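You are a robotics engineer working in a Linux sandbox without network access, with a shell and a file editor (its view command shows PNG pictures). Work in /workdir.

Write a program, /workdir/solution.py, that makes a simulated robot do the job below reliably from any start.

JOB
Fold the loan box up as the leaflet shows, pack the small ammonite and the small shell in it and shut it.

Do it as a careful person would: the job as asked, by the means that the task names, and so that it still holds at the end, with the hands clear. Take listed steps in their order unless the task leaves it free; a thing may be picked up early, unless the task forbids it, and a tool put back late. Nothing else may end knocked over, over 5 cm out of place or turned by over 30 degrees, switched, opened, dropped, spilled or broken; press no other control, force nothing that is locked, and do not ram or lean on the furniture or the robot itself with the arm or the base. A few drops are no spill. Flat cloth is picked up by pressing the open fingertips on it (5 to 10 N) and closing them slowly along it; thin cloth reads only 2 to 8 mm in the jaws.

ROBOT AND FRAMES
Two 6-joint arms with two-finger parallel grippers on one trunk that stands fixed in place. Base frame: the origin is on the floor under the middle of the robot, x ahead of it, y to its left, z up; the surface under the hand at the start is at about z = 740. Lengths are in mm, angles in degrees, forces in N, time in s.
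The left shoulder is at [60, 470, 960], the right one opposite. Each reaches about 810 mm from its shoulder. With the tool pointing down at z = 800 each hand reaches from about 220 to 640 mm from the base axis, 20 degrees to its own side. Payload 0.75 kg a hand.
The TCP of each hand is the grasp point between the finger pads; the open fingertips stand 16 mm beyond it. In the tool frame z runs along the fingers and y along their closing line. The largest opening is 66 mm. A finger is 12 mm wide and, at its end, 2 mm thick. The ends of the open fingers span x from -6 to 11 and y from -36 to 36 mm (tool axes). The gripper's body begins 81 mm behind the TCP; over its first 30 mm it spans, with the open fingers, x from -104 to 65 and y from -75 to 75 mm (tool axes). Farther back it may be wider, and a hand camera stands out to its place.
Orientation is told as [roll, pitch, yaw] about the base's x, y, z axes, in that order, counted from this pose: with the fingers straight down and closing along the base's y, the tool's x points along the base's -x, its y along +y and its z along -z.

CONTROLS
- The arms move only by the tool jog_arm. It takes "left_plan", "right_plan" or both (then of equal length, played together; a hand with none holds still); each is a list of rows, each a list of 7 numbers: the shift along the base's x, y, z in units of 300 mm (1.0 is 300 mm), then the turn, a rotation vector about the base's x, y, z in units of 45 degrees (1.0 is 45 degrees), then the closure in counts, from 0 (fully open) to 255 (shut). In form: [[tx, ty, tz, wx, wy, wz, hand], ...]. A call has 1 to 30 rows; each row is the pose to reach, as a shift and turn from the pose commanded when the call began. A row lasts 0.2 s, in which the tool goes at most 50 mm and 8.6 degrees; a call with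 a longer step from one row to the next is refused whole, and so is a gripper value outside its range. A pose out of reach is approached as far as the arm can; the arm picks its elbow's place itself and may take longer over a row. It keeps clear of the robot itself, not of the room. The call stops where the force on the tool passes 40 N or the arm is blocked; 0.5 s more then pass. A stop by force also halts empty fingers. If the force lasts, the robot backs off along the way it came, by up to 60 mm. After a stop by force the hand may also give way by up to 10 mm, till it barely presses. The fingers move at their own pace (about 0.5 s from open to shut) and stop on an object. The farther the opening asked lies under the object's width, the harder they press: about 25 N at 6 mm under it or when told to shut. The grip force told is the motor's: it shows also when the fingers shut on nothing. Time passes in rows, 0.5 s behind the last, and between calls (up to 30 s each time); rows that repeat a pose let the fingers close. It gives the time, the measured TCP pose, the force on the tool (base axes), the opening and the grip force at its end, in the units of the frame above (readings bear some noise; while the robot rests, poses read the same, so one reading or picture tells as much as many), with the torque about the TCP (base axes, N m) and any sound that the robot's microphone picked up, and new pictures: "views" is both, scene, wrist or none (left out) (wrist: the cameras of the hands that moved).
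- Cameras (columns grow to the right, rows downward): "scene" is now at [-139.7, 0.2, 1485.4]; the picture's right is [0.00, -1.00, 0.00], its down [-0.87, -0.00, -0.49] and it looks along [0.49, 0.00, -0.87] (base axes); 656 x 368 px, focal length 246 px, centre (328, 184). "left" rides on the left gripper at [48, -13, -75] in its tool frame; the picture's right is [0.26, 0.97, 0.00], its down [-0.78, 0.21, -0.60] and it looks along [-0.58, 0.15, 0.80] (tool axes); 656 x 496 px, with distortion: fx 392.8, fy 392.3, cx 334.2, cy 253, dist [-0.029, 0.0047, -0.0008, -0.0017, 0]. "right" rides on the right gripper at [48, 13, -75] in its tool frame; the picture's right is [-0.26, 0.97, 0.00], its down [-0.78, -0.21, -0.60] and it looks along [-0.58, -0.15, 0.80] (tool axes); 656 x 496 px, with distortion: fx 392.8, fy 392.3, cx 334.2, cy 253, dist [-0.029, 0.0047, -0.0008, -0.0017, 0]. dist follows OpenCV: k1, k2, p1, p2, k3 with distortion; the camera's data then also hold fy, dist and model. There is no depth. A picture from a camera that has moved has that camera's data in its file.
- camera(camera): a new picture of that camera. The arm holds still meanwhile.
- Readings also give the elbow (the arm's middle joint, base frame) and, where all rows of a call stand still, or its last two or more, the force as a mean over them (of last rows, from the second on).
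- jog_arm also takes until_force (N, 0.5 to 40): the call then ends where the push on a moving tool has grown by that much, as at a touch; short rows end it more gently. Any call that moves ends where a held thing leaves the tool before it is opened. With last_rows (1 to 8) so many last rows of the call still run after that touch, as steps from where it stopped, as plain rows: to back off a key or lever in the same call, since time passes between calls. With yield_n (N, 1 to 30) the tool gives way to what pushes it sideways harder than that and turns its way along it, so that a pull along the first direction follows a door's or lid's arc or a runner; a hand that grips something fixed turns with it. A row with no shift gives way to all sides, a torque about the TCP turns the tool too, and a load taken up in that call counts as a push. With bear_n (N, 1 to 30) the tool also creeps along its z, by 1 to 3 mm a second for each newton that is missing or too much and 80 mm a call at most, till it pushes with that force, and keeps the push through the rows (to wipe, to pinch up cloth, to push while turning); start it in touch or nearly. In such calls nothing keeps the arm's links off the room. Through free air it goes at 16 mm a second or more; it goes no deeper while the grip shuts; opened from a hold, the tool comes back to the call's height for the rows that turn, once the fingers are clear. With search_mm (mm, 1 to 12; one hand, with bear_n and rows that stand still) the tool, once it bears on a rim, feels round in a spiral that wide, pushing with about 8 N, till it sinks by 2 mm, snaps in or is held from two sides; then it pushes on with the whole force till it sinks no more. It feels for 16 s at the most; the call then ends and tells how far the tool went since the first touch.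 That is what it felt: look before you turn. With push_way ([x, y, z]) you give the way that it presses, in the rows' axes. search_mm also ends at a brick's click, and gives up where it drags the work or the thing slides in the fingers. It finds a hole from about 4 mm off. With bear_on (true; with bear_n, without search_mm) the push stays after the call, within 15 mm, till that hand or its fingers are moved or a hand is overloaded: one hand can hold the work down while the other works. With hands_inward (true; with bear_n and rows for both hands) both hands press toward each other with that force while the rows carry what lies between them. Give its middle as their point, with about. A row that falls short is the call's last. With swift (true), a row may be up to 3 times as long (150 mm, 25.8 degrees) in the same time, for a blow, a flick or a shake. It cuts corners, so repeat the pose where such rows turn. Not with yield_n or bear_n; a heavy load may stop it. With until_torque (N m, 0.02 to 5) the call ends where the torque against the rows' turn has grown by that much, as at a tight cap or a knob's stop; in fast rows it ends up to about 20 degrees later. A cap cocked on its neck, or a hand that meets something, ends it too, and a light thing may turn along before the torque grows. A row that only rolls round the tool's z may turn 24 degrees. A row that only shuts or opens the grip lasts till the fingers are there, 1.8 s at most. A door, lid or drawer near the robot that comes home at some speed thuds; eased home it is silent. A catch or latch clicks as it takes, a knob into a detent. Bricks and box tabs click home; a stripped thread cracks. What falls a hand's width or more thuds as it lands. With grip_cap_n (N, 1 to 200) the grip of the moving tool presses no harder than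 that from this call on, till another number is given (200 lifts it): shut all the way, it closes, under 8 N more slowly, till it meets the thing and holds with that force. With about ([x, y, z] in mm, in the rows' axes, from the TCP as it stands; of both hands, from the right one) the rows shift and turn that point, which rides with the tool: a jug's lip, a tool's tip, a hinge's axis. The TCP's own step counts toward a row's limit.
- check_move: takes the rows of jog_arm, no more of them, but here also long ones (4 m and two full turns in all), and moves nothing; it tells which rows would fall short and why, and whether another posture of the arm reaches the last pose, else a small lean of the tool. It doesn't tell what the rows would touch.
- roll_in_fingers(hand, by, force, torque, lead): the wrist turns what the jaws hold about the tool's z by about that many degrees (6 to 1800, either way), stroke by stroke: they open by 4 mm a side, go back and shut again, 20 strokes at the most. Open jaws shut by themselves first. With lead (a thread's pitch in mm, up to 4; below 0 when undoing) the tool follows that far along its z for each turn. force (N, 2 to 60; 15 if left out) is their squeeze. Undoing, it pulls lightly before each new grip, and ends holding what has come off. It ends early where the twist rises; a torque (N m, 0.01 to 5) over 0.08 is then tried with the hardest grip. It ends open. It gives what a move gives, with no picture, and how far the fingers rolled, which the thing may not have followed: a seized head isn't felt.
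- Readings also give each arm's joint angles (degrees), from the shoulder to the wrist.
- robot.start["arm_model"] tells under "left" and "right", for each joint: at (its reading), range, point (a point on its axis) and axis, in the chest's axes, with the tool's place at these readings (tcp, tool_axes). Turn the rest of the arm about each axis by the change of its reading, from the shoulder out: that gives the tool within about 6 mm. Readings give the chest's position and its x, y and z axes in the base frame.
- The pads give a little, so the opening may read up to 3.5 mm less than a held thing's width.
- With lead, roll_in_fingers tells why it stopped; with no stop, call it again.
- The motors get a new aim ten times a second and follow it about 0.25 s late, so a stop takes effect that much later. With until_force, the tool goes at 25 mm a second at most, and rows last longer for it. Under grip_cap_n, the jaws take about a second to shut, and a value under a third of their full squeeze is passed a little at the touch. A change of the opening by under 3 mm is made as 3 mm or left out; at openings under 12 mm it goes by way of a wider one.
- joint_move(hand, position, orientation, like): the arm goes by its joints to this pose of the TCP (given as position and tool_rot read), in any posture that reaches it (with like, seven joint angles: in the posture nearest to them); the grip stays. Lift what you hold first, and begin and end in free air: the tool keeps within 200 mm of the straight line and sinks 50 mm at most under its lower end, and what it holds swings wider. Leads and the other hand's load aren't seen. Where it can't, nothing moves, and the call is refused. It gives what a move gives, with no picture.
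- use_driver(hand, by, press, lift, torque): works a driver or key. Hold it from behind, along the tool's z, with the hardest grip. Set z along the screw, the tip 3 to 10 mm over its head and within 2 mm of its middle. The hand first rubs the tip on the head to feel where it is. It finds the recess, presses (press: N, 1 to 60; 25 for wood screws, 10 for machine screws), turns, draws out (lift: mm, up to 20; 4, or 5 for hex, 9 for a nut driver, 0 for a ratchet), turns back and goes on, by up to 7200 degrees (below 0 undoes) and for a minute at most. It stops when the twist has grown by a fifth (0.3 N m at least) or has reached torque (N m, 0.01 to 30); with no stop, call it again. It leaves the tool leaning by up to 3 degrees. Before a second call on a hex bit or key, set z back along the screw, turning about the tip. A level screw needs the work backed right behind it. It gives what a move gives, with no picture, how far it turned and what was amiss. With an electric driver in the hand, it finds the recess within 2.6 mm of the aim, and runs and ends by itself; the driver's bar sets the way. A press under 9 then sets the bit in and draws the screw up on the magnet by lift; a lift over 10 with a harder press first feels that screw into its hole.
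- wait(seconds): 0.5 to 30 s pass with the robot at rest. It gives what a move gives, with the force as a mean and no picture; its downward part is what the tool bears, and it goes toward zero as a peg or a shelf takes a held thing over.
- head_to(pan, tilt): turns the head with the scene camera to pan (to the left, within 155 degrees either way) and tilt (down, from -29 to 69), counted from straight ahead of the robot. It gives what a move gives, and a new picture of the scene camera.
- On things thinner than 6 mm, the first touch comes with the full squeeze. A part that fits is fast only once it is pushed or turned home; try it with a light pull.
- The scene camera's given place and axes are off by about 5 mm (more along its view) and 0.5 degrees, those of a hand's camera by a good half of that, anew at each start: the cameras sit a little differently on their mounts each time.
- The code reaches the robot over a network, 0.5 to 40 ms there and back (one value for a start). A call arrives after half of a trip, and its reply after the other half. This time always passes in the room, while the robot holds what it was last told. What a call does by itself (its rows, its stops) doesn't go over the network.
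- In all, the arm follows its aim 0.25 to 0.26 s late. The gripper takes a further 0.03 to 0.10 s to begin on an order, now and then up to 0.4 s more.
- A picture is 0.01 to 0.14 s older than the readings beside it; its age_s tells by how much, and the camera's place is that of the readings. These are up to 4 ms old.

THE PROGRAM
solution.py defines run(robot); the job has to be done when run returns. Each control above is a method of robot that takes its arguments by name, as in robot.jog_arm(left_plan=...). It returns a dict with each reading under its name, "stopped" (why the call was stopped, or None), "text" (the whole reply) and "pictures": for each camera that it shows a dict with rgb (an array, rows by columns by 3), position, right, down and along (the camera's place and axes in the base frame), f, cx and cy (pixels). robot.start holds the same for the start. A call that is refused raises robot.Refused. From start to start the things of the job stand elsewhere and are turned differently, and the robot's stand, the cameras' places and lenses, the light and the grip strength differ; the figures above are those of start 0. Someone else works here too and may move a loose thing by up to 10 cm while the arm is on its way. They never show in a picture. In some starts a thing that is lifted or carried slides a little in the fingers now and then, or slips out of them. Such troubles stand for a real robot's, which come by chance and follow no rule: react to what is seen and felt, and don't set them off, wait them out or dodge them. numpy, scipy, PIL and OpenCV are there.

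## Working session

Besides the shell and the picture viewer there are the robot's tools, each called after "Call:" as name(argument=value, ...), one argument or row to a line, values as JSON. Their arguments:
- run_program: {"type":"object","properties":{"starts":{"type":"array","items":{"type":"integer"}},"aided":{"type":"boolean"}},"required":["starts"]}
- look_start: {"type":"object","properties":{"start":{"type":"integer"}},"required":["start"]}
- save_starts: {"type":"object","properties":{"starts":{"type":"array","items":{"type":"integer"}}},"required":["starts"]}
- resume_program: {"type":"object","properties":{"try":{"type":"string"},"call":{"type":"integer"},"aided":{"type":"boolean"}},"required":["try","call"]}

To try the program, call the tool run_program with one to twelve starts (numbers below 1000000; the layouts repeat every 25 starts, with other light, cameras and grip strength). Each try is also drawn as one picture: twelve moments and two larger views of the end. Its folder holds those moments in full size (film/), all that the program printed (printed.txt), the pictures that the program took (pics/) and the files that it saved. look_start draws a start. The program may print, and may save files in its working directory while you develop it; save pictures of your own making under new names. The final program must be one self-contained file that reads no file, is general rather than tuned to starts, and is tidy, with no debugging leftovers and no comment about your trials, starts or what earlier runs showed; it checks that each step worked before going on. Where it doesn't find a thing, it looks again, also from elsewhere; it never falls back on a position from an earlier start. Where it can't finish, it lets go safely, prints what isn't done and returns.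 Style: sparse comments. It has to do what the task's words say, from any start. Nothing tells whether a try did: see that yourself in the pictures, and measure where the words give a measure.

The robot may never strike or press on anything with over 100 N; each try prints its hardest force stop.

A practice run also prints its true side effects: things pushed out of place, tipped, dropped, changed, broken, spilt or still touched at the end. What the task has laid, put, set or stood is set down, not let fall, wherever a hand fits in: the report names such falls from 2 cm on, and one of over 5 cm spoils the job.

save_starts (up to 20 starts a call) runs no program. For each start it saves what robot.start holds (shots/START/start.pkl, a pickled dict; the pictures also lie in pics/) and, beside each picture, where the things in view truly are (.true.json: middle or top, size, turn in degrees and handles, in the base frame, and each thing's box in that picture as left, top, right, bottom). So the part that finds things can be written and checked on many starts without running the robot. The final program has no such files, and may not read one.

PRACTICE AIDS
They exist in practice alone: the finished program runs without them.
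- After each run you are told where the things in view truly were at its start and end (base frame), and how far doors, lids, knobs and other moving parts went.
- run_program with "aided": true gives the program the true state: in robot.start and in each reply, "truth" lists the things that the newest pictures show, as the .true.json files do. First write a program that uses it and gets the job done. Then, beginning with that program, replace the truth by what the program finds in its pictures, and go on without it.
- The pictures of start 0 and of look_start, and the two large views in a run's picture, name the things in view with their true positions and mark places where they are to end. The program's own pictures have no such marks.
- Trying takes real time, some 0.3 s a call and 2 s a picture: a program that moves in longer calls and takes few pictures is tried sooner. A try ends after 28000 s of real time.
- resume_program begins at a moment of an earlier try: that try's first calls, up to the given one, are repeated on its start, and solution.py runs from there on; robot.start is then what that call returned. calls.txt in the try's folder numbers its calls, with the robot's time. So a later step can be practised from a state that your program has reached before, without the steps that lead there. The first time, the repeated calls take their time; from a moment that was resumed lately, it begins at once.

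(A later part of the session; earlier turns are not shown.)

```bash
cd /workdir && cat src/c_vision.py
```

```text
# ---------------------------------------------------------------- seeing

WORK_AREA = (255, -450), (500, 300)


class View:
    """One picture with the readings that belong to it."""

    def __init__(self, name, reply, readings):
        data = reply["pictures"][name]
        self.name = name
        self.given = vec(*data["position"]), np.column_stack([data["right"], data["down"], data["along"]])
        self.focal = vec(data["f"], data.get("fy", data["f"]))
        self.centre = vec(data["cx"], data["cy"])
        self.dist = np.zeros(5) if data.get("dist") is None else vec(*data["dist"])
        self.q = inverse(name, *read_pose(readings, name)) if name in HANDS else None
        rgb = data["rgb"].astype(np.float32)
        smooth = cv2.GaussianBlur(rgb, (0, 0), 1.0)
        self.light = smooth.sum(2) + 30
        dark = (smooth.max(2) < 0.33 * np.percentile(smooth.max(2), 90)) & (smooth[..., 0] - smooth[..., 2] < 22)
        size = 9 if name in HANDS else 3
        self.robot = cv2.dilate(cv2.morphologyEx(dark.astype(np.uint8), cv2.MORPH_OPEN, np.ones((size, size))),
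                                np.ones((size - 2, size - 2))) > 0
        # Warmth is how much redder than the grey mat a pixel is, whatever its brightness.
        self.warmth = (smooth[..., 0] - smooth[..., 2]) / self.light
        table = Map(self, self.given, *WORK_AREA, 4.0)
        values = table.warmth[table.seen] if table.seen.sum() > 100 else self.warmth
        mat = np.median(values[values < np.percentile(values, 10) + 0.05])
        self.warmth -= mat
        self.tint = rgb[..., 0] - rgb[..., 2] - mat * (rgb.sum(2) + 30)
        self.red = rgb[..., 0]

    def project(self, camera, points):
        local = (points - camera[0]) @ camera[1]
        depth = np.maximum(local[..., 2], 1e-3)
        x, y = np.clip(local[..., 0] / depth, -2, 2), np.clip(local[..., 1] / depth, -2, 2)
        k1, k2, p1, p2, k3 = self.dist
        r = x * x + y * y
        g = 1 + r * (k1 + r * (k2 + r * k3))
        bent = np.stack([x * g + 2 * p1 * x * y + p2 * (r + 2 * x * x),
                         y * g + 2 * p2 * x * y + p1 * (r + 2 * y * y)], -1)
        return np.where(local[..., 2:] > 10, bent * self.focal + self.centre, -1e4)

    def sample(self, image, at):
        return map_coordinates(np.where(self.robot, np.nan, image), [at[..., 1], at[..., 0]], order=1, cval=np.nan)


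class Map:
    """A view laid flat on a level plane: rows run along x, columns along y."""

    def __init__(self, view, camera, low, high, step, height=TABLE):
        self.low, self.step, self.eye = vec(*low), step, camera[0]
        x, y = np.meshgrid(np.arange(low[0], high[0], step), np.arange(low[1], high[1], step), indexing="ij")
        self.points = np.stack([x, y, np.full(x.shape, height)], -1)
        at = view.project(camera, self.points).astype(np.float32)
        self.light, self.warmth, clear = (cv2.remap(image, at[..., 0], at[..., 1], cv2.INTER_LINEAR) for image in
                                          (view.light, view.warmth, (~view.robot).astype(np.float32)))
        self.seen = clear > 0.99
        self.card = np.clip((self.warmth - 0.06) / 0.025, -1, 1) * self.seen

    def covered(self, frames):
        """The cells behind the box."""
        mask = np.zeros(self.seen.shape, np.uint8)
        for _, _, shadow in shadows(frames, self.eye):
            cells = (shadow[:, :2] - self.low)[:, ::-1] / self.step
            cv2.fillConvexPoly(mask, np.round(cells * 16).astype(np.int32), 1, shift=4)
        return mask

    def disc(self, radius):
        return cv2.getStructuringElement(cv2.MORPH_ELLIPSE, (int(radius / self.step) * 2 + 1,) * 2)

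    def match(self, frames, reach):
        """The shift, within reach, that best lays the box on the card seen, and a score that is 1 in full view."""
        shape = self.covered(frames)
        ring, core = cv2.dilate(shape, self.disc(24)) - shape, cv2.erode(shape, self.disc(24))
        pattern = (shape - 0.8 * core - ring).astype(np.float32)
        n = int(reach / self.step) + 1
        scores = cv2.matchTemplate(np.pad(self.card.astype(np.float32), n), pattern, cv2.TM_CCORR)
        shifts = (np.moveaxis(np.indices(scores.shape), 0, -1) - n) * self.step
        scores = scores / np.abs(pattern).sum() - 0.02 * (shifts ** 2).sum(2) / reach ** 2
        return scores.max(), shifts.reshape(-1, 2)[scores.argmax()]


# The state: errors of each arm (joints, foot, camera mount), of the scene camera, the box's pose, its hinges,
# and a small error of the camera that is new for each picture.
SLOT = {"left": slice(0, 18), "right": slice(18, 36), "scene": slice(36, 42)}
BOX, FOLDS, SHAKE = slice(42, 48), slice(48, 48 + len(HINGES)), slice(48 + len(HINGES), 54 + len(HINGES))
PLANAR = BOX.start + np.array([0, 1, 5])
FOLD = {name: FOLDS.start + i for i, name in enumerate(HINGES)}
ARM_SPREAD = np.r_[rad([1.2, 0.5, 0.5, 3, 3, 2]), 7, 4, 2, rad([0.3, 0.3, 0.01]), 2, 2, 2.5, rad([0.4, 0.4, 0.8])]
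SCENE_SPREAD = np.r_[4, 4, 8, rad([0.5, 0.5, 0.5])]
SHAKE_SPREAD = np.r_[0.25, 0.25, 0.25, rad([0.06, 0.06, 0.06])]


class World:
    """Keeps one estimate of where the arms, the cameras and the box truly are, and refines it with each picture."""

    def __init__(self, start):
        self.x = np.zeros(SHAKE.stop)
        self.x[BOX][:3] = 380, 0, TABLE + CARD / 2
        spread = np.r_[ARM_SPREAD, ARM_SPREAD, SCENE_SPREAD, 120, 120, 0.1, rad([0.03, 0.03, 60]),
                       np.full(len(HINGES), 1e-3), SHAKE_SPREAD]
        self.P = np.diag(spread ** 2)
        self.mount = {}
        for hand in HANDS:
            (p, R), (eye, axes) = read_pose(start, hand), View(hand, start, start).given
            self.mount[hand] = (eye - p) @ R, rot(rotvec(R.T @ axes))

    def tool(self, hand, q, x=None):
        c = (self.x if x is None else x)[SLOT[hand]]
        p, R = forward(hand, q + c[:6])
        lean = rot(c[9:12])
        return shoulder(hand) + c[6:9] + lean @ (p - shoulder(hand)), lean @ R

    def joints(self, hand, p, R):
        c = self.x[SLOT[hand]]
        lean = rot(c[9:12])
        return inverse(hand, shoulder(hand) + (p - shoulder(hand) - c[6:9]) @ lean, lean.T @ R) - c[:6]

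    def camera(self, view, x=None):
        x = self.x if x is None else x
        eye, axes = view.given
        if view.name in HANDS:
            p, R = self.tool(view.name, view.q, x)
            eye, axes = p + R @ self.mount[view.name][0], R @ self.mount[view.name][1]
        error = x[SLOT[view.name]][-6:] + x[SHAKE]
        return eye + axes @ error[:3], axes @ rot(error[3:])

    def box(self, x=None):
        b = (self.x if x is None else x)[BOX]
        return b[:3].copy(), rot(vec(b[3], b[4], 0)) @ rot(Z * b[5])

    def frames(self, x=None):
        x = self.x if x is None else x
        return panel_frames(x[FOLDS], *self.box(x))

    def angle(self, name):
        return deg(self.x[FOLD[name]])

    def doubt(self, name):
        return deg(np.sqrt(self.P[FOLD[name], FOLD[name]]))

    def assume(self, index, value, spread):
        self.x[index] = value
        self.P[index, :] = self.P[:, index] = 0
        self.P[index, index] = spread ** 2

    def assume_box(self, spread, pose=None):
        """Forgets all about the box's place but that it is near this (x, y, yaw)."""
        for i, value, s in zip(PLANAR, self.x[PLANAR] if pose is None else pose, (spread, spread, spread / 150)):
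            self.assume(i, value, s)

    def assume_fold(self, name, angle, spread):
        self.assume(FOLD[name], rad(angle), rad(spread))

    def surroundings(self, view, x, step):
        centre = x[BOX][:2] + self.box(x)[1][:2, 1] * 40
        return Map(view, self.camera(view, x), centre - 400, centre + 400, step)

    def find_box(self, view, x, reach, turn):
        """The state with the box shifted and turned so that it best covers the card in the view, and its score."""
        flat, fits = self.surroundings(view, x, 4.0), []
        for by in np.linspace(-turn, turn, 2 * int(turn / rad(4)) + 3):
            turned = x + np.eye(len(x))[PLANAR[2]] * by
            score, shift = flat.match(self.frames(turned), reach)
            turned[PLANAR[:2]] += shift
            fits.append((score, turned))
        return max(fits, key=lambda fit: fit[0])

    def find_folds(self, view, x, loose):
        """Tries the loose values in turn for those with which the box best covers the card in the view."""
        flat, spread = self.surroundings(view, x, 2.0), np.sqrt(np.diag(self.P))
        for narrowing in (1, 0.3, 0.15):
            for i in loose:
                values = x[i] + spread[i] * narrowing * np.linspace(-3, 3, 31 if spread[i] > rad(12) else 11)
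                if i >= FOLDS.start:
                    values = np.clip(values, rad(-10), rad(135))
                tries = [np.where(np.arange(len(x)) == i, value, x) for value in values]
                x = max(tries, key=lambda t: flat.card[flat.covered(self.frames(t)) > 0].sum()
                        - 4 * ((t[i] - self.x[i]) / spread[i]) ** 2)
        return x

    def edges(self, view, x, image, least, reach):
        """Looks across the box's outline for the step from card to mat."""
        camera, frames = self.camera(view, x), self.frames(x)
        owner, spots, normals = outline(frames, camera[0])
        shadow = cast(place(frames, owner, spots), camera[0])
        at, along, out = (view.project(camera, shadow + d) for d in (0, np.cross(Z, normals), normals))
        across = unit((along - at)[:, ::-1] * (1, -1) + 1e-9)
        across *= np.sign(((out - at) * across).sum(1))[:, None]
        steps = np.arange(-reach - 1.5, reach + 1.51, 0.5)
        profile = view.sample(image, at[:, None] + across[:, None] * steps[:, None])
        in_view = np.isfinite(profile[:, np.abs(steps) < 2]).all(1)
        drop = np.nan_to_num(profile[:, :-6] - profile[:, 6:]) * (1 - 0.3 * np.abs(steps[3:-3]) / reach)
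        k, n = np.clip(drop.argmax(1), 1, drop.shape[1] - 2), np.arange(len(at))
        a, b, c = drop[n, k - 1], drop[n, k], drop[n, k + 1]
        offset = steps[k + 3] + 0.5 * np.clip(0.5 * (a - c) / np.minimum(a - 2 * b + c, -1e-6), -1, 1)
        found = b > least
        return owner[found], spots[found], (at + across * offset[:, None])[found], across[found], in_view.sum()

    def solve(self, view, x, owner, spots, at, across, scale):
        """Robust Gauss-Newton steps on the distances of the model's points from the lines seen."""
        def misfit(x):
            return ((view.project(self.camera(view, x), place(self.frames(x), owner, spots)) - at) * across).sum(1)

        prior = np.linalg.inv(self.P)
        loose = [i for i in FOLD.values() if self.P[i, i] > 2e-6]
        step = np.minimum(np.sqrt(np.diag(self.P)) * 1e-2, 1e-4)
        r, J = misfit(x), np.zeros((len(at), len(x)))
        for i in np.r_[SLOT[view.name], BOX, loose, SHAKE].astype(int):
            J[:, i] = (misfit(x + np.eye(len(x))[i] * step[i]) - r) / step[i]
        change = np.zeros(len(x))
        for _ in range(6):
            weight = 1 / (1 + ((r + J @ change) / scale) ** 2) / (2 * scale) ** 2
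            information = prior + J.T @ (J * weight[:, None])
            change = -np.linalg.solve(information, J.T @ (weight * r) + prior @ (x - self.x))
        return x + change, information, r + J @ change

    def explain(self, view, seen):
        """The likeliest state in which the view shows the box's floor plane as it does in the state `seen`."""
        grid = np.array([(a, b, 0) for a in range(-150, 151, 75) for b in range(-200, 301, 100)], float)
        at = view.project(self.camera(view, seen), place(self.frames(seen), np.zeros(len(grid), int), grid))
        shown = (np.abs(at - view.centre) < view.centre * 1.3).all(1)
        spots, at, x = np.repeat(grid[shown], 2, 0), np.repeat(at[shown], 2, 0), seen
        for _ in range(2):
            x = self.solve(view, x, np.zeros(len(at), int), spots, at, np.tile(np.eye(2), (len(at) // 2, 1)), 4.0)[0]
        return x

    def update(self, view, reach=0):
        """Takes a picture into the estimate if the box's outline, sought within reach, fits; tells whether it did."""
        x = self.x
        if reach:
            x = self.find_box(view, x, reach, min(reach / 150, rad(40)))[1]
            x = self.explain(view, self.find_box(view, x, 15, rad(3))[1])
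        loose = [FOLD[name] for name in HINGES if self.doubt(name) > 3]
        if loose:
            x = self.find_folds(view, x, [*loose, *PLANAR])
        size = 1.0 if view.name in HANDS else 0.4
        warm, tint = (np.clip(view.warmth, 0, 0.11), 0.035), (view.tint, 10)
        for image, reach, scale in ((warm, 24, 5), (warm, 12, 2.5), (warm, 6, 1), (tint, 3, 0.6), (tint, 3, 0.5)):
            *found, expected = self.edges(view, x, *image, max(2, round(reach * size)))
            if len(found[0]) < 25:
                return False
            x, information, r = self.solve(view, x, *found, max(scale * size, 0.5))
        surprise = (x - self.x) @ np.linalg.solve(self.P, x - self.x)
        self.quality = (np.abs(r) < 1.2).sum(), expected, surprise
        if (np.abs(r) < 1.2).sum() < max(40, 0.6 * expected) or surprise > 100:
            return False
        self.x, self.P = x, np.linalg.inv(information)
        for i, spread in zip(range(SHAKE.start, SHAKE.stop), SHAKE_SPREAD):
            self.assume(i, 0, spread)
        return True


FOSSIL_HEIGHT = 23.0


def find_fossils(world, view):
    """The middles of the small warm discs that lie free on the mat, the clearest first."""
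    flat = Map(view, world.camera(view), (170, -500), (760, 500), 2.0)
    known = flat.seen & (cv2.dilate(flat.covered(world.frames()), flat.disc(5)) == 0)
    warm = np.clip((flat.warmth - 0.03) / 0.03, 0, 1) * known
    mat = known & (np.abs(flat.warmth) < 0.03)
    if mat.sum() < 500:
        return []

    def mean(image, kernel):
        return cv2.filter2D(image.astype(np.float32), -1, kernel / kernel.sum(), borderType=cv2.BORDER_CONSTANT)

    ring = flat.disc(48) - np.pad(flat.disc(36), 6)
    dim = flat.light < 1.35 * np.median(flat.light[mat])
    score = mean(warm, flat.disc(20)) - mean(known & ~(mat & dim), ring) / np.maximum(mean(known, ring), 0.01)
    score *= mean(known, ring) > 0.5
    found = []
    while score.max() > 0.65:
        middle = flat.points.reshape(-1, 3)[score.argmax()]
        for _ in range(4):
            weight = warm * (np.linalg.norm(flat.points - middle, axis=2) < 36)
            middle = np.tensordot(weight, flat.points, 2) / weight.sum()
        score[np.linalg.norm(flat.points - middle, axis=2) < 46] = 0
        found.append(middle + (flat.eye - middle) * FOSSIL_HEIGHT / 2 / (flat.eye[2] - TABLE))
    return found
```

```bash
cd /workdir && cat dev/harness.py dev/mk.sh; cat dev/exp_click.py
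```

```text
# ======== development harness
import pickle, time, traceback
np.set_printoptions(precision=1,suppress=True,linewidth=200)
TN={'front':'front wall','top':'wall top','inner':'inner wall','back':'back wall','flap':'lid flap','far wing':'left lid wing','near wing':'right lid wing'}
TN={n:'loan box '+TN.get(n,n.replace('near','right').replace('far','left')) for n in HINGES}
SHORT={n:(''.join(w[0] for w in n.split()).upper() if ' ' in n else n) for n in HINGES}
LOG=[]; BRIEF=[]
def note(*a): LOG.append(' '.join(map(str,a))); open('log.txt','a').write(LOG[-1]+'\n')
def brief(*a): note(*a); BRIEF.append(LOG[-1])
class Spy:
    def __init__(s,robot): s.r=robot; s.start=robot.start; s.Refused=robot.Refused; s.n=0; s.truth={}; s.old={}; s.see(robot.start); s.t=0; s.pics=0
    def see(s,r):
        for t in r.get('truth') or []: s.truth[t['name']]=t
    def __getattr__(s,name):
        def f(**kw):
            r=getattr(s.r,name)(**kw); s.n+=1; s.see(r); s.t=r.get('time',s.t); s.pics+=bool(r.get('pictures'))
            odd=[l for l in r['text'].split('\n') if l and l!='taken' and not l.startswith(('left_','right_','time','chest','head','left joints','right joints','stops so far'))]
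            if odd: brief(f'   [{s.n}]',' | '.join(odd)[:150])
            if name!='camera':
                fr=[x.name for x in traceback.extract_stack() if x.name not in ('play','move','push','f','run','grip','settle','checked','<lambda>')][-2:]
                extra=''
                for h in HANDS:
                    if h+'_plan' in kw and not TRACE.isdisjoint(fr):
                        p=JOB.rig.pose(h); p=Pose(*JOB.world.tool(h,inverse(h,*read_pose(r,h)))); o,B=JOB.world.box(); g=JOB.rig.goal[h]
                        extra+=f" {h[0]} tip{(p.p+p.R@vec(3.5,0,TIP_Z)-o)@B} e{(p.p-g.p)@B} F{vec(*r[h+'_contact_force'])@B} g{r[h+'_finger_gap']}"
                n=s.news()
                if n or extra: note(f'  {s.n}',fr[-1],n,extra)
            return r
        return f
    def now(s):
        d={SHORT[n]:round(s.truth[TN[n]]['now']) for n in HINGES if TN[n] in s.truth}
        t=s.truth.get('loan box')
        if t: d['box']=(int(t['centre'][0]),int(t['centre'][1]),int(t['yaw'])); d['tilt']=t['tilt']
        for k in ('ammonite','shell'):
            if 'small '+k in s.truth: d[k]=tuple(map(int,s.truth['small '+k]['centre']))
        return d
    def news(s):
        now=s.now(); ch={k:v for k,v in now.items() if np.abs(np.subtract(v,s.old.get(k,0))).max()>1.5}; s.old.update(ch)
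        return ' '.join(f'{k}={v}'.replace(' ','') for k,v in ch.items())
def freeze(o):
    if type(o).__name__ in ('World','Servo','Pose','Rig','Job'): return ('@',type(o).__name__,{k:freeze(v) for k,v in o.__dict__.items() if k!='robot'})
    if isinstance(o,dict): return {k:freeze(v) for k,v in o.items()}
    if isinstance(o,(list,tuple)): return type(o)(map(freeze,o))
    return o
def thaw(o):
    if isinstance(o,tuple) and len(o)==3 and isinstance(o[0],str) and o[0]=='@':
        c=globals()[o[1]]; n=c.__new__(c); n.__dict__.update({k:thaw(v) for k,v in o[2].items()}); return n
    if isinstance(o,dict): return {k:thaw(v) for k,v in o.items()}
    if isinstance(o,(list,tuple)): return type(o)(map(thaw,o))
    return o
_update=World.update; _view=View.__init__
def _v(s,name,reply,readings):
    _view(s,name,reply,readings); s.raw=(name,{'pictures':{name:reply['pictures'][name]}},{k:v for k,v in readings.items() if k.endswith(('position','tool_rot'))})
View.__init__=_v
def _u(w,view,reach=0):
    before=freeze(w); before=pickle.loads(pickle.dumps(before)); w.quality=(0,0,0); ok=_update(w,view,reach); spy=JOB.rig.robot; t=spy.now(); text=''
    bad=not ok
    if ok and 'box' in t:
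        text=f"box{w.x[PLANAR][:2]-t['box'][:2]} {deg(wrap(w.x[PLANAR][2]-rad(t['box'][2]))):.1f}"
    for n in HINGES:
        if ok and (abs(w.angle(n)-t.get(SHORT[n],w.angle(n)))>3 or w.doubt(n)>3 or before[2]['P'][FOLD[n],FOLD[n]]>rad(3)**2): text+=f" {SHORT[n]}={w.angle(n):.0f}~{w.doubt(n):.0f}({t.get(SHORT[n])})"
    note(f' see{spy.n}',view.name[0],reach,'ok' if ok else 'NO',*np.round(w.quality).astype(int),text)
    if KEEP or bad: pickle.dump((view.raw,before,reach,t),open(f'view{spy.n}_{reach}.pkl','wb'))
    return ok
World.update=_u
_play=Rig.play
def checked(s,paths,*a,**k):
    for h,path in paths.items():
        o=s.goal[OTHER[h]]; qs=[s.world.joints(h,p.p,p.R) for p in path]; qs=np.array([q+jacobian(h,q)[:3].T@p.push/1000/STIFFNESS for q,p in zip(qs,path)])
        apart=min(hands_apart(p,o) for p in path[::2]) if len(paths)==1 else 99; plat=min(PLATFORM.distance(hand_points(p)) for p in path[::2])
        over=deg(np.maximum(JOINT_LOW-JOINT_PLAY-qs,qs-JOINT_HIGH-JOINT_PLAY).max(0))
        pts=np.vstack([edge_points([PANELS[n].bounds],8)@R.T+t for n,(R,t) in s.world.frames().items()]); card=min(Blocks(BODY,p.p,p.R).distance(pts) for p in path[::2]+path[-1:])
        if apart<8 or plat<8 or over.max()>0 or card<3: brief(f'  !{s.robot.n+1}',[x.name for x in traceback.extract_stack()][-4:-1],h,f'apart {apart:.0f} platform {plat:.0f} card {card:.0f}',*[f'q{i+1}+{v:.1f}' for i,v in enumerate(over) if v>0])
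    return _play(s,paths,*a,**k)
Rig.play=checked
def save(name,i): pickle.dump((freeze(JOB),i,JOB.rig.robot.n,JOB.rig.robot.truth),open(f'{name}.pkl','wb')); brief('==',name,'call',JOB.rig.robot.n,f't={JOB.rig.robot.t:.0f}',*[f'{k}={v}'.replace(' ','') for k,v in JOB.rig.robot.now().items() if v and len(BRIEF)>=0 and SHOW])
def run(robot):
    global JOB
    spy=Spy(robot); first=0
    if FROM:
        import glob
        options=[pickle.load(open(f,'rb')) for f in glob.glob('/workdir/runs/'+FROM+'.pkl')]
        state,first,spy.n,spy.truth=min(options,key=lambda o: np.abs(np.subtract(o[0][2]['rig'][2]['reply']['left_position'],robot.start['left_position'])).sum()+abs(o[0][2]['rig'][2]['reply']['time']-robot.start['time']))
        spy.see(robot.start); JOB=thaw(state); JOB.rig.robot=spy; spy.news()
    else: JOB=Job(spy)
    try:
        if 'experiment' in globals(): experiment(JOB)
        else:
            for i,(name,step) in enumerate(JOB.steps()):
                if first<=i<=UNTIL: step(); save(f's{i+1}',i+1)
    except Exception as e:
        brief('FAILED',traceback.format_exc()[-500:] if not isinstance(e,Trouble) else repr(e)); 
        try: save('end',first)
        except Exception: pass
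    print('\n'.join(BRIEF[-TAIL:]))
FROM=None; UNTIL=99; TRACE=set(); KEEP=False; SHOW=False; TAIL=12
#!/bin/bash
# usage: mk.sh 'settings' [experiment file]
cd /workdir; cat src/*.py dev/harness.py > solution.py; echo "$1" >> solution.py; [ -n "$2" ] && cat dev/$2.py >> solution.py; python3 -m py_compile solution.py
def run(robot):
    spy,rig=resume(robot,'034_start1/d'); w=rig.world; L=Lab(spy,rig); h='left'
    rig.servo['right'].reset(rig.reply); rig.goal['right']=rig.pose('right'); rig.move('right',rig.goal['right'].shifted(vec(0,-30,40)))
    w.assume_box(370,-13.5,w.x[BOX][5],3); L.look(h,4)
    view=Pose((345,130,870),natural(w,'left',vec(345,130,870),lean(-85,0,X)))
    c=Crease(w,'front'); R0=L.posture(h,c.origin,X,0,c.out); f=Finger(h,R0,c.out)
    gap=lambda: print('gap',rig.reply['left_finger_gap'],rig.reply['left_gripper_force'],end=' ')
    def mid(z,gap,push=0*Z): return Finger(h,R0).at(c.origin-c.out*5+Z*z,push).shifted(gap=gap,push=push)
    travel(rig,h,mid(40,36),850,20); rig.move(h,mid(6,36),step=10); rig.settle(h); L.show('low',f)
    for g in (22,14,0):
        rig.play({h:[mid(6,g)]*4},free=False); gap(); L.show(g,f)
    rig.play({h:[mid(6,30)]*4},free=False); L.show('open',f)
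    rig.move(h,rig.goal[h].shifted(Z*70),step=10); L.show('up'); save_state(rig,spy,'a')
    R=L.posture(h,c.origin,X,0,X); f=Finger(h,R); p=c.origin-c.out*5+Z*52
    travel(rig,h,f.at(p),850,8); rig.settle(h)
    for force in (8,16,24,32):
        rig.move(h,f.at(p,-force*Z),step=3,free=False); rig.play({h:[rig.goal[h]]*2},free=False); L.show(force,f)
    rig.move(h,f.at(p),f.at(p+Z*40),step=8,free=False)
    rig.move(h,view); L.look(h); L.show('end')
    save_state(rig,spy,'d')
```

```bash
cd /workdir && cat dev/exp_lid3.py dev/exp_tuck.py dev/exp_wings.py; cat src/a_kin.py
```

```text
def run(robot):
    spy,rig=resume(robot,'043_start1/a'); w=rig.world; L=Lab(spy,rig); h='right'; H='left'; L.truth(.5)
    rig.move(H,rig.goal[H].shifted(Y*60))
    L.hold('left',32,174,30,24,860,1)
    for name,along,span,leaning,cam,to in (('left wing',8,41.3,25,1,157),('right wing',-8,41.3,18,1,152)):
        c=Crease(w,name,along); f=L.edge_finger(h,c,leaning,9,cam); f.extra=0
        if name=='right wing': L.rehold(-32,174)
        g=rig.goal[h]; rig.move(h,Pose((g.p[0],-250,870),g.R),Pose((290,-250,870),f.R))
        travel(rig,h,L.ride(f,c,span,65,0,32).shifted(c.out*6),870,0)
        L.sweep(f,c,span,70,to,3,32)
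        spy.wait(seconds=5); L.back(f,c,span,to,75,32); L.show('rest')
    L.release(); rig.move('right',rig.goal['right'].shifted(vec(0,-100,60))); travel(rig,'left',Pose((365,70,900),natural(w,'left',vec(365,70,900),lean(-85,0,X))),900,0); L.look('left'); L.show('end')
    save_state(rig,spy,'a')
    L.need('right lid wing',60)
    o,B=w.box(); c=Crease(w,'back'); fl=w.angle('flap')
    L.hold(H,0,35,25,18,860,1)
    R0=L.posture(h,c.origin,X,0,c.out)
    def grip(b,gap=0,pull=0):
        tilt=fl-90+b*.95; R=rot(c.axis*rad(tilt))@R0
        return Pose(c.at(177,b)+c.ray(fl+b)*12-R@vec(3.5,0,TIP_Z),R,gap,pull*c.ray(b)+.3*pull*c.ray(b+90))
    f=Finger(h,R0); g=grip(0,30)
    travel(rig,h,g.shifted(-g.R[:,2]*45),860,0); rig.move(h,g,step=12); rig.settle(h,1.5); rig.play({h:[grip(0)]*5},free=False)
    rig.play({h:[grip(b,0,min(4,1+b)) for b in range(0,37,3)]},free=False); L.show('lifted',f)
    spy.wait(seconds=5)
    rig.play({h:[grip(b) for b in (32,28,24,20,16)]+[grip(16,40)]*3},free=False); g=rig.goal[h]; rig.move(h,g.shifted(-g.R[:,2]*50)); L.show('rest',f)
    fh,p,_=L.held; q=o+B@vec(0,-69,50.6)
    rig.move(H,fh.at(p),fh.at(p+Z*65),fh.at(q+Z*15),fh.at(q+Z*5),step=15); rig.settle(H,1.5); rig.move(H,fh.at(q,-16*Z+4*B[:,1]),step=3,free=False); L.show('top',fh)
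    save_state(rig,spy,'b')
    def push(b,l,leaning=45,force=1.2,rho=108):
        R=L.posture(h,c.origin,-c.out,leaning,c.axis,-1); corner=R@vec(np.interp(b+l,(120,150),(-1.5,8.5)),0,TIP_Z)
        return Pose(c.at(49,b)+rho*c.ray(b+l)-1.5*c.ray(b+l+90)-corner,R,0,force*c.ray(b+l+90))
    travel(rig,h,push(4,0,45,0,185),900,20); rig.move(h,push(4,0,45,0,185),push(4,0,45,0,130),push(6,0,45,0,120),push(20,0,rho=118),step=12); L.show('under')
    f=Finger(h,rig.goal[h].R)
    for stage in ([(b,5,45,1.2,114) for b in (30,40,50,60)],[(70,6),(80,8),(90,10)],[(90,20),(90,30)],[(90,40),(89,50)]):
        rig.move(h,*[push(*s) for s in stage],step=12,free=False); L.show(stage[-1][:2],f)
    save_state(rig,spy,'c')
    if spy.truth['loan box']['tilt']>2: return
    R=L.posture(H,o,B[:,1],38,B[:,0],1); g=Finger(H,R)
    def fence(y,z): return Pose(o+B@vec(0,y,z)-R@vec(8.5,0,TIP_Z),R,0)
    rig.move(H,rig.goal[H].shifted(),fence(-75,66),fence(-105,66),step=6,free=False); L.show('off',g)
    rig.move(h,push(90,57,42,rho=100),push(90,66,40,rho=100),step=6,free=False); L.show(66,f)
    save_state(rig,spy,'e')
    rig.move(H,fence(-95,72),fence(-75,64),fence(-57,59),step=4,free=False); L.show('fence',g)
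    for l in (70,73,77):
        rig.move(h,push(89,l,40,2.5,rho=100),step=4,free=False); L.show(l,f)
    rig.move(H,fence(-75,68),fence(-130,110),step=10,free=False); L.show('away',g)
    rig.move(h,push(90,90,40,3,rho=100),step=4,free=False); L.show(90,f)
    rig.move(h,push(90,90,40,8,rho=100),step=3,free=False); L.show('press',f); spy.wait(seconds=8); save_state(rig,spy,'f')
    rig.move(h,push(90,90,40,0,rho=100),push(90,90,40,0,rho=100).shifted(Z*60),step=5,free=False); L.show('off')
    rig.move(h,rig.goal[h].shifted(vec(0,-150,50))); rig.move(H,Pose((375,200,900),natural(w,'left',vec(365,130,900),lean(-85,0,X)))); spy.camera(camera='left'); L.show('end')
    spy.wait(seconds=30); spy.camera(camera='left'); L.show('later')
def run(robot):
    spy,rig=resume(robot,'044_start1/e'); w=rig.world; L=Lab(spy,rig); h='right'; H='left'
    w.assume_box(396,83,rad(-179),1); o,B=w.box(); c=Crease(w,'back')
    f=Finger(h,rig.goal[h].R)
    def corner(l,flap,sa=24,sb=22,push=0*Z,lift=0,away=0):
        E=c.at(49,90)+128*c.ray(90+l); b=E-sb*c.ray(90+l)-(1.5+lift)*c.ray(180+l); a=E+sa*c.ray(90+l+flap)-(1.5+away)*c.ray(180+l+flap)
        u=unit(b-a); z=np.cross(u,c.axis); z*=-np.sign(z[2]); R=natural(w,H,E,tool_axes(z,u))
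        if (R[:,0]@X)>0: R=R@rot(Z*np.pi)
        return Pose((a+b)/2-R@vec(3.5,0,TIP_Z),R,np.linalg.norm(b-a),push)
    def tips():
        p=rig.pose(H); return [L.loc(p.p+p.R@vec(3.5,s*p.gap/2,TIP_Z))[1:] for s in (1,-1)]
    rig.move(H,rig.goal[H].shifted(vec(0,40,20)),step=10)
    def push(b,l,leaning=45,force=1.2,rho=100):
        R=L.posture(h,c.origin,-c.out,leaning,c.axis,-1); corner=R@vec(np.interp(b+l,(120,150),(-1.5,8.5)),0,TIP_Z)
        return Pose(c.at(49,b)+rho*c.ray(b+l)-1.5*c.ray(b+l+90)-corner,R,0,force*c.ray(b+l+90))
    rig.move(h,push(90,66,56,2,66),step=5,free=False); L.show('slid',f)
    s=corner(66,53,lift=25,away=25); s.gap=50; s.p=s.p+Y*8
    travel(rig,H,s,900,0); L.show('over')
    rig.move(H,corner(66,53,lift=3,away=8),step=8); rig.settle(H); rig.move(H,corner(67,53,away=3,push=-1.2*Z),free=False); print(tips(),end=' '); L.show('took')
    R=rig.goal[h].R; stop=lambda y,z,force=0: Pose(o+B@vec(0,y,z)-R@vec(8.5,0,TIP_Z),R,0,-force*B[:,1])
    rig.move(h,rig.goal[h].shifted(vec(0,-30,30)),stop(95,80),stop(85,32),stop(73,32),step=15); rig.settle(h); L.show('behind',f)
    save_state(rig,spy,'a')
    for fl in (65,78,90,103):
        F=np.interp(fl,(55,95),(0,3.5)); rig.play({H:[corner(67,fl-6,push=F*c.ray(247+fl)-1.5*Z),corner(67,fl,push=F*c.ray(247+fl)-1.5*Z)],h:[stop(70.6,32,F)]},free=False); print(tips(),end=' '); L.show(fl,f)
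    for l,fl in ((70,103),(73,101),(76,98)):
        rig.play({H:[corner(l,fl,push=3*c.ray(180+l+fl)-2.5*Z)]*2},free=False); print(tips(),end=' '); L.show(l,f)
    rig.play({H:[corner(76,fl,push=-2.5*Z) for fl in (90,75,60,45,30,20,10)],h:[stop(70.6,32,0)]},free=False); L.show('let',f)
    def press(l,force): 
        s=corner(76,14,push=-force*Z); E=lambda l: c.at(49,90)+106*c.ray(90+l)
        return Pose(s.p+E(l)-E(76)-B[:,1]*10,s.R,s.gap+20,s.push)
    rig.move(H,press(76,2),press(83,3),press(90,4),step=5,free=False); L.show(90)
    rig.move(H,press(90,10),free=False); L.show('press'); spy.wait(seconds=5)
    rig.move(H,press(90,0),press(90,0).shifted(Z*30),step=5,free=False); L.show('off')
    rig.move(h,stop(110,45),stop(160,120)); rig.move(H,Pose((375,200,900),natural(w,'left',vec(365,130,900),lean(-85,0,X)))); spy.camera(camera='left'); L.show('end')
    spy.wait(seconds=30); spy.camera(camera='left'); L.show('later')
def run(robot):
    spy,rig=resume(robot,'035_start1/d'); w=rig.world; L=Lab(spy,rig); h='right'; L.truth(.5)
    travel(rig,h,Pose((360,-330,880),natural(w,h,vec(360,-330,880),lean(60,0,X))),880,0)
    L.carry('left',388,80,np.pi)
    p=vec(380,-70,930); travel(rig,h,Pose(p,natural(w,h,p,lean(90,0,X))),900,0); L.look(h); rig.move(h,rig.goal[h].shifted(vec(0,-180,0)))
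    L.hold('left',32,174,30,24,860,1); L.show('hold'); save_state(rig,spy,'a')
    for name,along,span,leaning,cam in (('left wing',8,41.3,25,1),('right wing',-8,41.3,18,1),('flap',0,41.8,0,None)):
        if name=='right wing': L.rehold(-32,174)
        if name=='flap': L.rehold(0,148)
        c=Crease(w,name,along); f=L.edge_finger(h,c,leaning,9,cam); f.extra=14*(name=='flap')
        if name!='left wing':
            g=rig.goal[h]; rig.move(h,Pose((g.p[0],-250,850),g.R),Pose((290,-250,850),f.R))
        L.lift(f,c,span,16,4)
        L.sweep(f,c,span,25,90,3,32); L.sweep(f,c,span,90,140,3.5,32); L.sweep(f,c,span,140,168,4,32)
        spy.wait(seconds=5); L.show('held',f); L.back(f,c,span,168,85,32); L.show('rest')
        save_state(rig,spy,name[0])
    L.release(); rig.move('right',rig.goal['right'].shifted(vec(0,-100,60))); travel(rig,'left',Pose((365,70,900),natural(w,'left',vec(365,70,900),lean(-85,0,X))),900,0); L.look('left'); L.show('end')
    save_state(rig,spy,'d')
"""Folds the loan box, packs the two fossils and shuts it. Lengths in mm, forces in N."""
from contextlib import contextmanager

import cv2
import numpy as np
from scipy.ndimage import map_coordinates
from scipy.spatial.transform import Rotation

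TABLE = 740.0
HANDS = ("left", "right")
X, Y, Z = np.eye(3)
rad, deg = np.radians, np.degrees


class Trouble(Exception):
    """A step cannot be finished."""


def vec(*v):
    return np.array(v, float)


def unit(v):
    return v / np.linalg.norm(v, axis=-1, keepdims=True)


def rot(w):
    return cv2.Rodrigues(np.asarray(w, float))[0]


def rotvec(R):
    return Rotation.from_matrix(R).as_rotvec()


def angle_between(A, B):
    return np.arccos(np.clip(((A * B).sum() - 1) / 2, -1, 1))


def wrap(a):
    return (a + np.pi) % (2 * np.pi) - np.pi


# ---------------------------------------------------------------- kinematics

SIDE = {"left": -1, "right": 1}
UPPER_ARM, ELBOW_BEND, FOREARM, HAND = 305.94, np.arctan2(60, 300), 300.0, 199.7
WRIST_TO_TOOL = np.array([[0, 0, 1.0], [0, 1, 0], [-1, 0, 0]])
DOWN = np.diag([-1.0, 1, -1])


def shoulder(hand):
    return vec(60, -470 * SIDE[hand], 960)


def chain(hand, q):
    """TCP, tool axes, and a point on and the direction of each joint's axis."""
    s, top = SIDE[hand], shoulder(hand)
    waist = rot(Z * s * q[0])
    elbow = top + waist @ rot(Y * (q[1] + ELBOW_BEND)) @ Z * UPPER_ARM
    fore = waist @ rot(Y * (q[1] + q[2] - np.pi / 2))
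    wrist = elbow + fore[:, 0] * FOREARM
    rolled = fore @ rot(X * s * q[3])
    pitched = rolled @ rot(Y * q[4])
    R = pitched @ rot(X * s * q[5]) @ WRIST_TO_TOOL
    points = np.array([top, top, elbow, wrist, wrist, wrist])
    axes = np.array([s * Z, waist[:, 1], waist[:, 1], s * fore[:, 0], rolled[:, 1], s * pitched[:, 0]])
    return wrist + R[:, 2] * HAND, R, points, axes


def forward(hand, q):
    return chain(hand, q)[:2]


def inverse(hand, p, R):
    """Joint angles for a pose; beyond reach, those of the stretched arm."""
    s = SIDE[hand]
    d = p - R[:, 2] * HAND - shoulder(hand)
    azimuth, span = np.arctan2(d[1], d[0]), min(np.linalg.norm(d), UPPER_ARM + FOREARM - 0.1)
    lift = np.arccos((UPPER_ARM ** 2 + span ** 2 - FOREARM ** 2) / (2 * UPPER_ARM * span))
    bend = np.arccos((UPPER_ARM ** 2 + FOREARM ** 2 - span ** 2) / (2 * UPPER_ARM * FOREARM))
    q1 = np.arctan2(np.hypot(d[0], d[1]), d[2]) - lift - ELBOW_BEND
    q2 = np.pi - bend + ELBOW_BEND
    M = (rot(Z * azimuth) @ rot(Y * (q1 + q2 - np.pi / 2))).T @ R @ WRIST_TO_TOOL.T
    return vec(s * azimuth, q1, q2, s * np.arctan2(M[1, 0], -M[2, 0]),
               np.arccos(np.clip(M[0, 0], -1, 1)), s * np.arctan2(M[0, 1], M[0, 2]))


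def jacobian(hand, q):
    p, _, points, axes = chain(hand, q)
    return np.vstack([np.cross(axes, p - points).T, axes.T])


def weight_torques(hand, q):
    _, R, points, axes = chain(hand, q)
    links = ((0.8, points[1:3].mean(0), 2), (0.75, points[2:4].mean(0), 3), (0.9, points[3] + R @ vec(-15, 0, 90), 6))
    return sum((axes * np.cross(at - points, -9.81e-3 * kg * Z)).sum(1) * (np.arange(6) < n) for kg, at, n in links)


def read_pose(reply, hand):
    R = Rotation.from_euler("xyz", reply[hand + "_tool_rot"], degrees=True).as_matrix() @ DOWN
    return vec(*reply[hand + "_position"]), R


def tool_axes(pointing, closing):
    z = unit(vec(*pointing))
    y = unit(vec(*closing) - z * (z @ closing))
    return np.column_stack([np.cross(y, z), y, z])
```

```bash
cd /workdir && ls runs/047_start12 runs/047_start12/pics | head -80; tail -50 runs/047_start12/log.txt; cat dev/fake.py dev/cat.py dev/lib.py; ls *.png
```

```text
runs/047_start12:
calls.txt
film
film.png
log.txt
pics
printed.txt
s1.pkl
s2.pkl
s3.pkl
s4.pkl
s5.pkl
s6.pkl
solution.py
view101_60.pkl
view105_60.pkl
view107_60.pkl
view109_60.pkl
view10_60.pkl
view111_60.pkl
view113_130.pkl
view113_30.pkl
view113_50.pkl
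view113_60.pkl
view115_60.pkl
view117_60.pkl
view123_30.pkl
view12_60.pkl
view138_30.pkl
view146_30.pkl
view14_60.pkl
view156_30.pkl
view162_30.pkl
view16_60.pkl
view177_30.pkl
view18_60.pkl
view192_30.pkl
view203_30.pkl
view213_30.pkl
view218_30.pkl
view229_30.pkl
view22_130.pkl
view22_30.pkl
view22_50.pkl
view22_60.pkl
view240_30.pkl
view247_30.pkl
view24_60.pkl
view260_30.pkl
view26_60.pkl
view272_30.pkl
view278_30.pkl
view28_60.pkl
view290_30.pkl
view30_60.pkl
view32_60.pkl
view34_60.pkl
view3_0.pkl
view66_30.pkl
view6_60.pkl
view76_30.pkl
view84_30.pkl
view88_60.pkl
view8_60.pkl
view90_60.pkl
view92_60.pkl
view95_60.pkl
view97_60.pkl
view99_60.pkl

runs/047_start12/pics:
000_left.json
000_left.png
000_right.json
000_right.png
000_scene.json
000_scene.png
003_scene.json
003_scene.png
007_left.json
  !178 ['pry', 'travel', 'move'] right apart 39 platform 3 card 61
  !179 ['fold', 'pry', 'settle'] right apart 39 platform 3 card 61
  !180 ['fold', 'pry', 'settle'] right apart 39 platform 3 card 61
  !181 ['fold', 'pry', 'settle'] right apart 39 platform 3 card 61
  !182 ['fold', 'pry', 'settle'] right apart 39 platform 3 card 61
  !183 ['raise_sides', 'fold', 'pry'] right apart 34 platform 4 card 53
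  184 pry NS=32 box=(393,0,-179) 
  185 pry NS=13 
  !186 ['fold', 'sweep', 'move'] right apart 31 platform 7 card 62
  187 sweep NS=138 NFE=-6 NBE=-6 
  188 sweep NS=141 NFE=-13 NBE=-13 
  189 sweep NS=82 NFE=-1 NBE=-1 
 see192 r 30 ok 187 192 2 box[-0.   7.5] 0.2 NS=81~0(82)
== s4 call 192 t=430
  193 let_go box=(395,-1,-179) 
  201 drag box=(362,-1,179) 
 see203 r 30 ok 232 234 6 box[-1.1  7.6] 0.2
  211 drag box=(356,-1,179) 
 see213 r 30 ok 226 225 1 box[-1.6  7.3] 0.2
 see218 r 30 ok 250 258 1 box[-2.1  7.4] 0.1
  222 turn_ear FS=86 FBE=1 
  223 turn_ear FBE=149 
  225 turn_ear FBE=88 
  226 turn_ear FS=83 
 see229 r 30 ok 259 264 1 box[-1.8  7.3] 0.1 FBE=86~30(87)
  233 turn_ear NS=86 
  234 turn_ear NBE=150 
  236 turn_ear NBE=89 
  237 turn_ear NS=82 
 see240 r 30 ok 264 262 3 box[-2.1  7.4] 0.1 NBE=86~30(88)
 see247 l 30 ok 293 294 1 box[-2.3  7.5] 0.1
  253 turn_ear FS=86 
  254 turn_ear FFE=148 
  256 turn_ear FFE=89 
  257 turn_ear FS=84 FFE=86 
 see260 l 30 ok 307 307 1 box[-1.8  6.9] 0.4 FFE=86~30(86)
  265 turn_ear NS=86 
  266 turn_ear back=-2 lid=2 NS=84 NFE=149 
  268 turn_ear back=0 NS=86 NFE=88 
  269 turn_ear lid=0 NS=82 
 see272 l 30 ok 296 295 2 box[-2.3  7.1] 0.4 NFE=86~30(87)
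== s5 call 272 t=616
  275 hold box=(358,-1,179) 
 see278 l 30 ok 241 241 0 box[-1.3  7.4] 0.4
  282 pry top=18 inner=47 
  283 pry top=4 inner=20 
  285 sweep front=73 top=12 inner=34 
  287 sweep front=40 top=6 inner=21 
 see290 l 30 ok 194 193 1 box[-1.9  5.6] 0.3 front=39~1(40) inner=22~3(21)
== s6 call 290 t=657
# dry run of solution.py against an ideal robot with make-believe sight, to catch slips of the pen and poses out of reach
import sys,pickle,os,numpy as np,json,glob
os.makedirs('/tmp/dry',exist_ok=True); os.chdir('/tmp/dry')
from scipy.spatial.transform import Rotation
G={}; exec(compile(open('/workdir/solution.py').read(),'solution.py','exec'),G)
TRUE=np.load('/workdir/dev/truepose.npy')
class Refused(Exception): pass
class Fake:
    Refused=Refused
    def __init__(s,start): s.start=start; s.r=dict(start); s.r['stopped']=None; s.r['text']=''
    def jog_arm(s,**kw):
        s.r=dict(s.r); s.r['text']='click' if 'lock_front' in [x.name for x in G['traceback'].extract_stack()] and s.quiet else ''; s.r.pop('pictures',None)
        for h in ('left','right'):
            if h+'_plan' in kw:
                rows=np.array(kw[h+'_plan']); assert len(rows)<=30; s.r['time']+=len(rows)*.2+.5
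                p,R=G['read_pose'](s.r,h); p=p+rows[-1,:3]*300; R=G['rot'](np.radians(rows[-1,3:6]*45))@R
                s.r[h+'_position']=list(p); s.r[h+'_tool_rot']=list(Rotation.from_matrix(R@G['DOWN']).as_euler('xyz',degrees=True)); s.r[h+'_finger_gap']=max(2.2,66*(1-rows[-1,6]/255))
                if rows[-1,6]>250:
                    for i,f in enumerate(s.fossils):
                        if np.linalg.norm(f-p)<25 and h not in s.held: s.held[h]=(i,f-p)
                    if h in s.held: s.fossils[s.held[h][0]]=p+s.held[h][1]; s.r[h+'_finger_gap']=45
                else: s.held.pop(h,None)
        return s.r
    def __getattr__(s,n): return lambda **kw: {**s.r,'pictures':s.start['pictures']}
S=G['Servo']; rows0=S.rows
def commands(self,joints,poses,at):
    self.sliding=np.zeros(6); return [G['Pose'](*G['forward'](self.hand,q),p.gap) for q,p in zip(joints,poses)]
def rows(self,aims):
    self.aim=G['read_pose'](F.r,self.hand); return rows0(self,aims)
S.commands=commands; S.rows=rows; S.learn=lambda s,q: None
def update(w,view,reach=0):
    for n in G['HINGES']: w.assume_fold(n,w.angle(n),1)
    return True
G['World'].update=update; G['find_fossils']=lambda w,v: [f.copy() for f in F.fossils if min(np.abs(f-w.box()[0])[:2]<70)==0]
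G['Spy'].see=lambda s,r: None
for n in sys.argv[1:] or ['1']:
    st=pickle.load(open(f'/workdir/shots/{n}/start.pkl','rb')); F=Fake(st); F.quiet=False; F.held={}
    th={t['name']:t for f in glob.glob(f'/workdir/shots/{n}/pics/*.true.json') for t in json.load(open(f))['things']}
    F.fossils=[np.array(t['centre'],float) for k,t in th.items() if k.startswith('small')]
    G['BRIEF'].clear(); G['TAIL']=1000; G['print']=lambda s: print(n,'\n'.join([l for l in s.split('\n')[:-1] if not l.startswith('==')]+s.split('\n')[-1:])[:1500]); G['run'](F)
import sys,cv2,numpy as np
ims=[cv2.imread(p) for p in sys.argv[2:]]
n=int(sys.argv[1]); h=max(i.shape[0] for i in ims); w=max(i.shape[1] for i in ims)
ims=[cv2.copyMakeBorder(i,0,h-i.shape[0],0,w-i.shape[1],cv2.BORDER_CONSTANT) for i in ims]
while len(ims)%n: ims.append(np.zeros_like(ims[0]))
cv2.imwrite('/workdir/m.png',np.vstack([np.hstack(ims[i:i+n]) for i in range(0,len(ims),n)]))
import glob,pickle,time,json,os,sys
for f in sorted(glob.glob('/workdir/src/*.py')): exec(compile(open(f).read(),f,'exec'))
np.set_printoptions(precision=2,suppress=True,linewidth=200)
TRUE=np.load('/workdir/dev/truepose.npy')
m.png
m2.png
mosaic.png
```

View /workdir/start0/pics/000_scene.png

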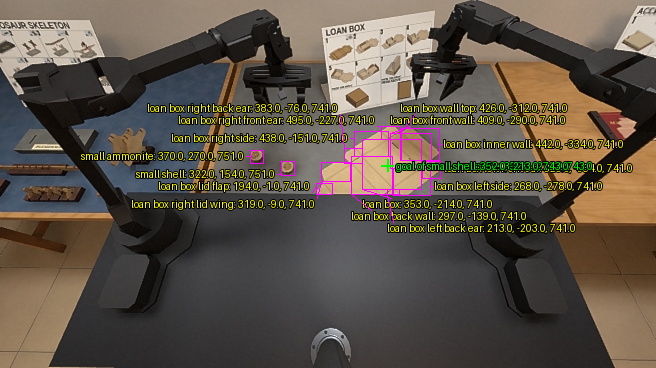

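```bash
cd /workdir && ls runs/003_start0/pics runs/004_start1/pics | head -60; ls pics old
```

```text
runs/003_start0/pics:
000_left.json
000_left.png
000_right.json
000_right.png
000_scene.json
000_scene.png
001_left.json
001_left.png
001_right.json
001_right.png
001_scene.json
001_scene.png
002_right.json
002_right.png
003_right.json
003_right.png
004_right.json
004_right.png
005_right.json
005_right.png
006_right.json
006_right.png
008_right.json
008_right.png
008_scene.json
008_scene.png
009_right.json
009_right.png
009_scene.json
009_scene.png
010_right.json
010_right.png
010_scene.json
010_scene.png
011_right.json
011_right.png
011_scene.json
011_scene.png
012_right.json
012_right.png
012_scene.json
012_scene.png

runs/004_start1/pics:
000_left.json
000_left.png
000_right.json
000_right.png
000_scene.json
000_scene.png
001_left.json
001_left.png
001_right.json
001_right.png
001_scene.json
001_scene.png
002_right.json
002_right.png
003_right.json
old:
dbg.py
ops.py
src

pics:
```

```bash
cd /workdir && python3 dev/cat.py 3 runs/003_start0/pics/00[2-6]_right.png runs/003_start0/pics/008_right.png && python3 -c "
import cv2; m=cv2.imread('m.png'); cv2.imwrite('m.png',cv2.resize(m,None,fx=.6,fy=.6,interpolation=cv2.INTER_AREA))"
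```

```text
(no output)
```

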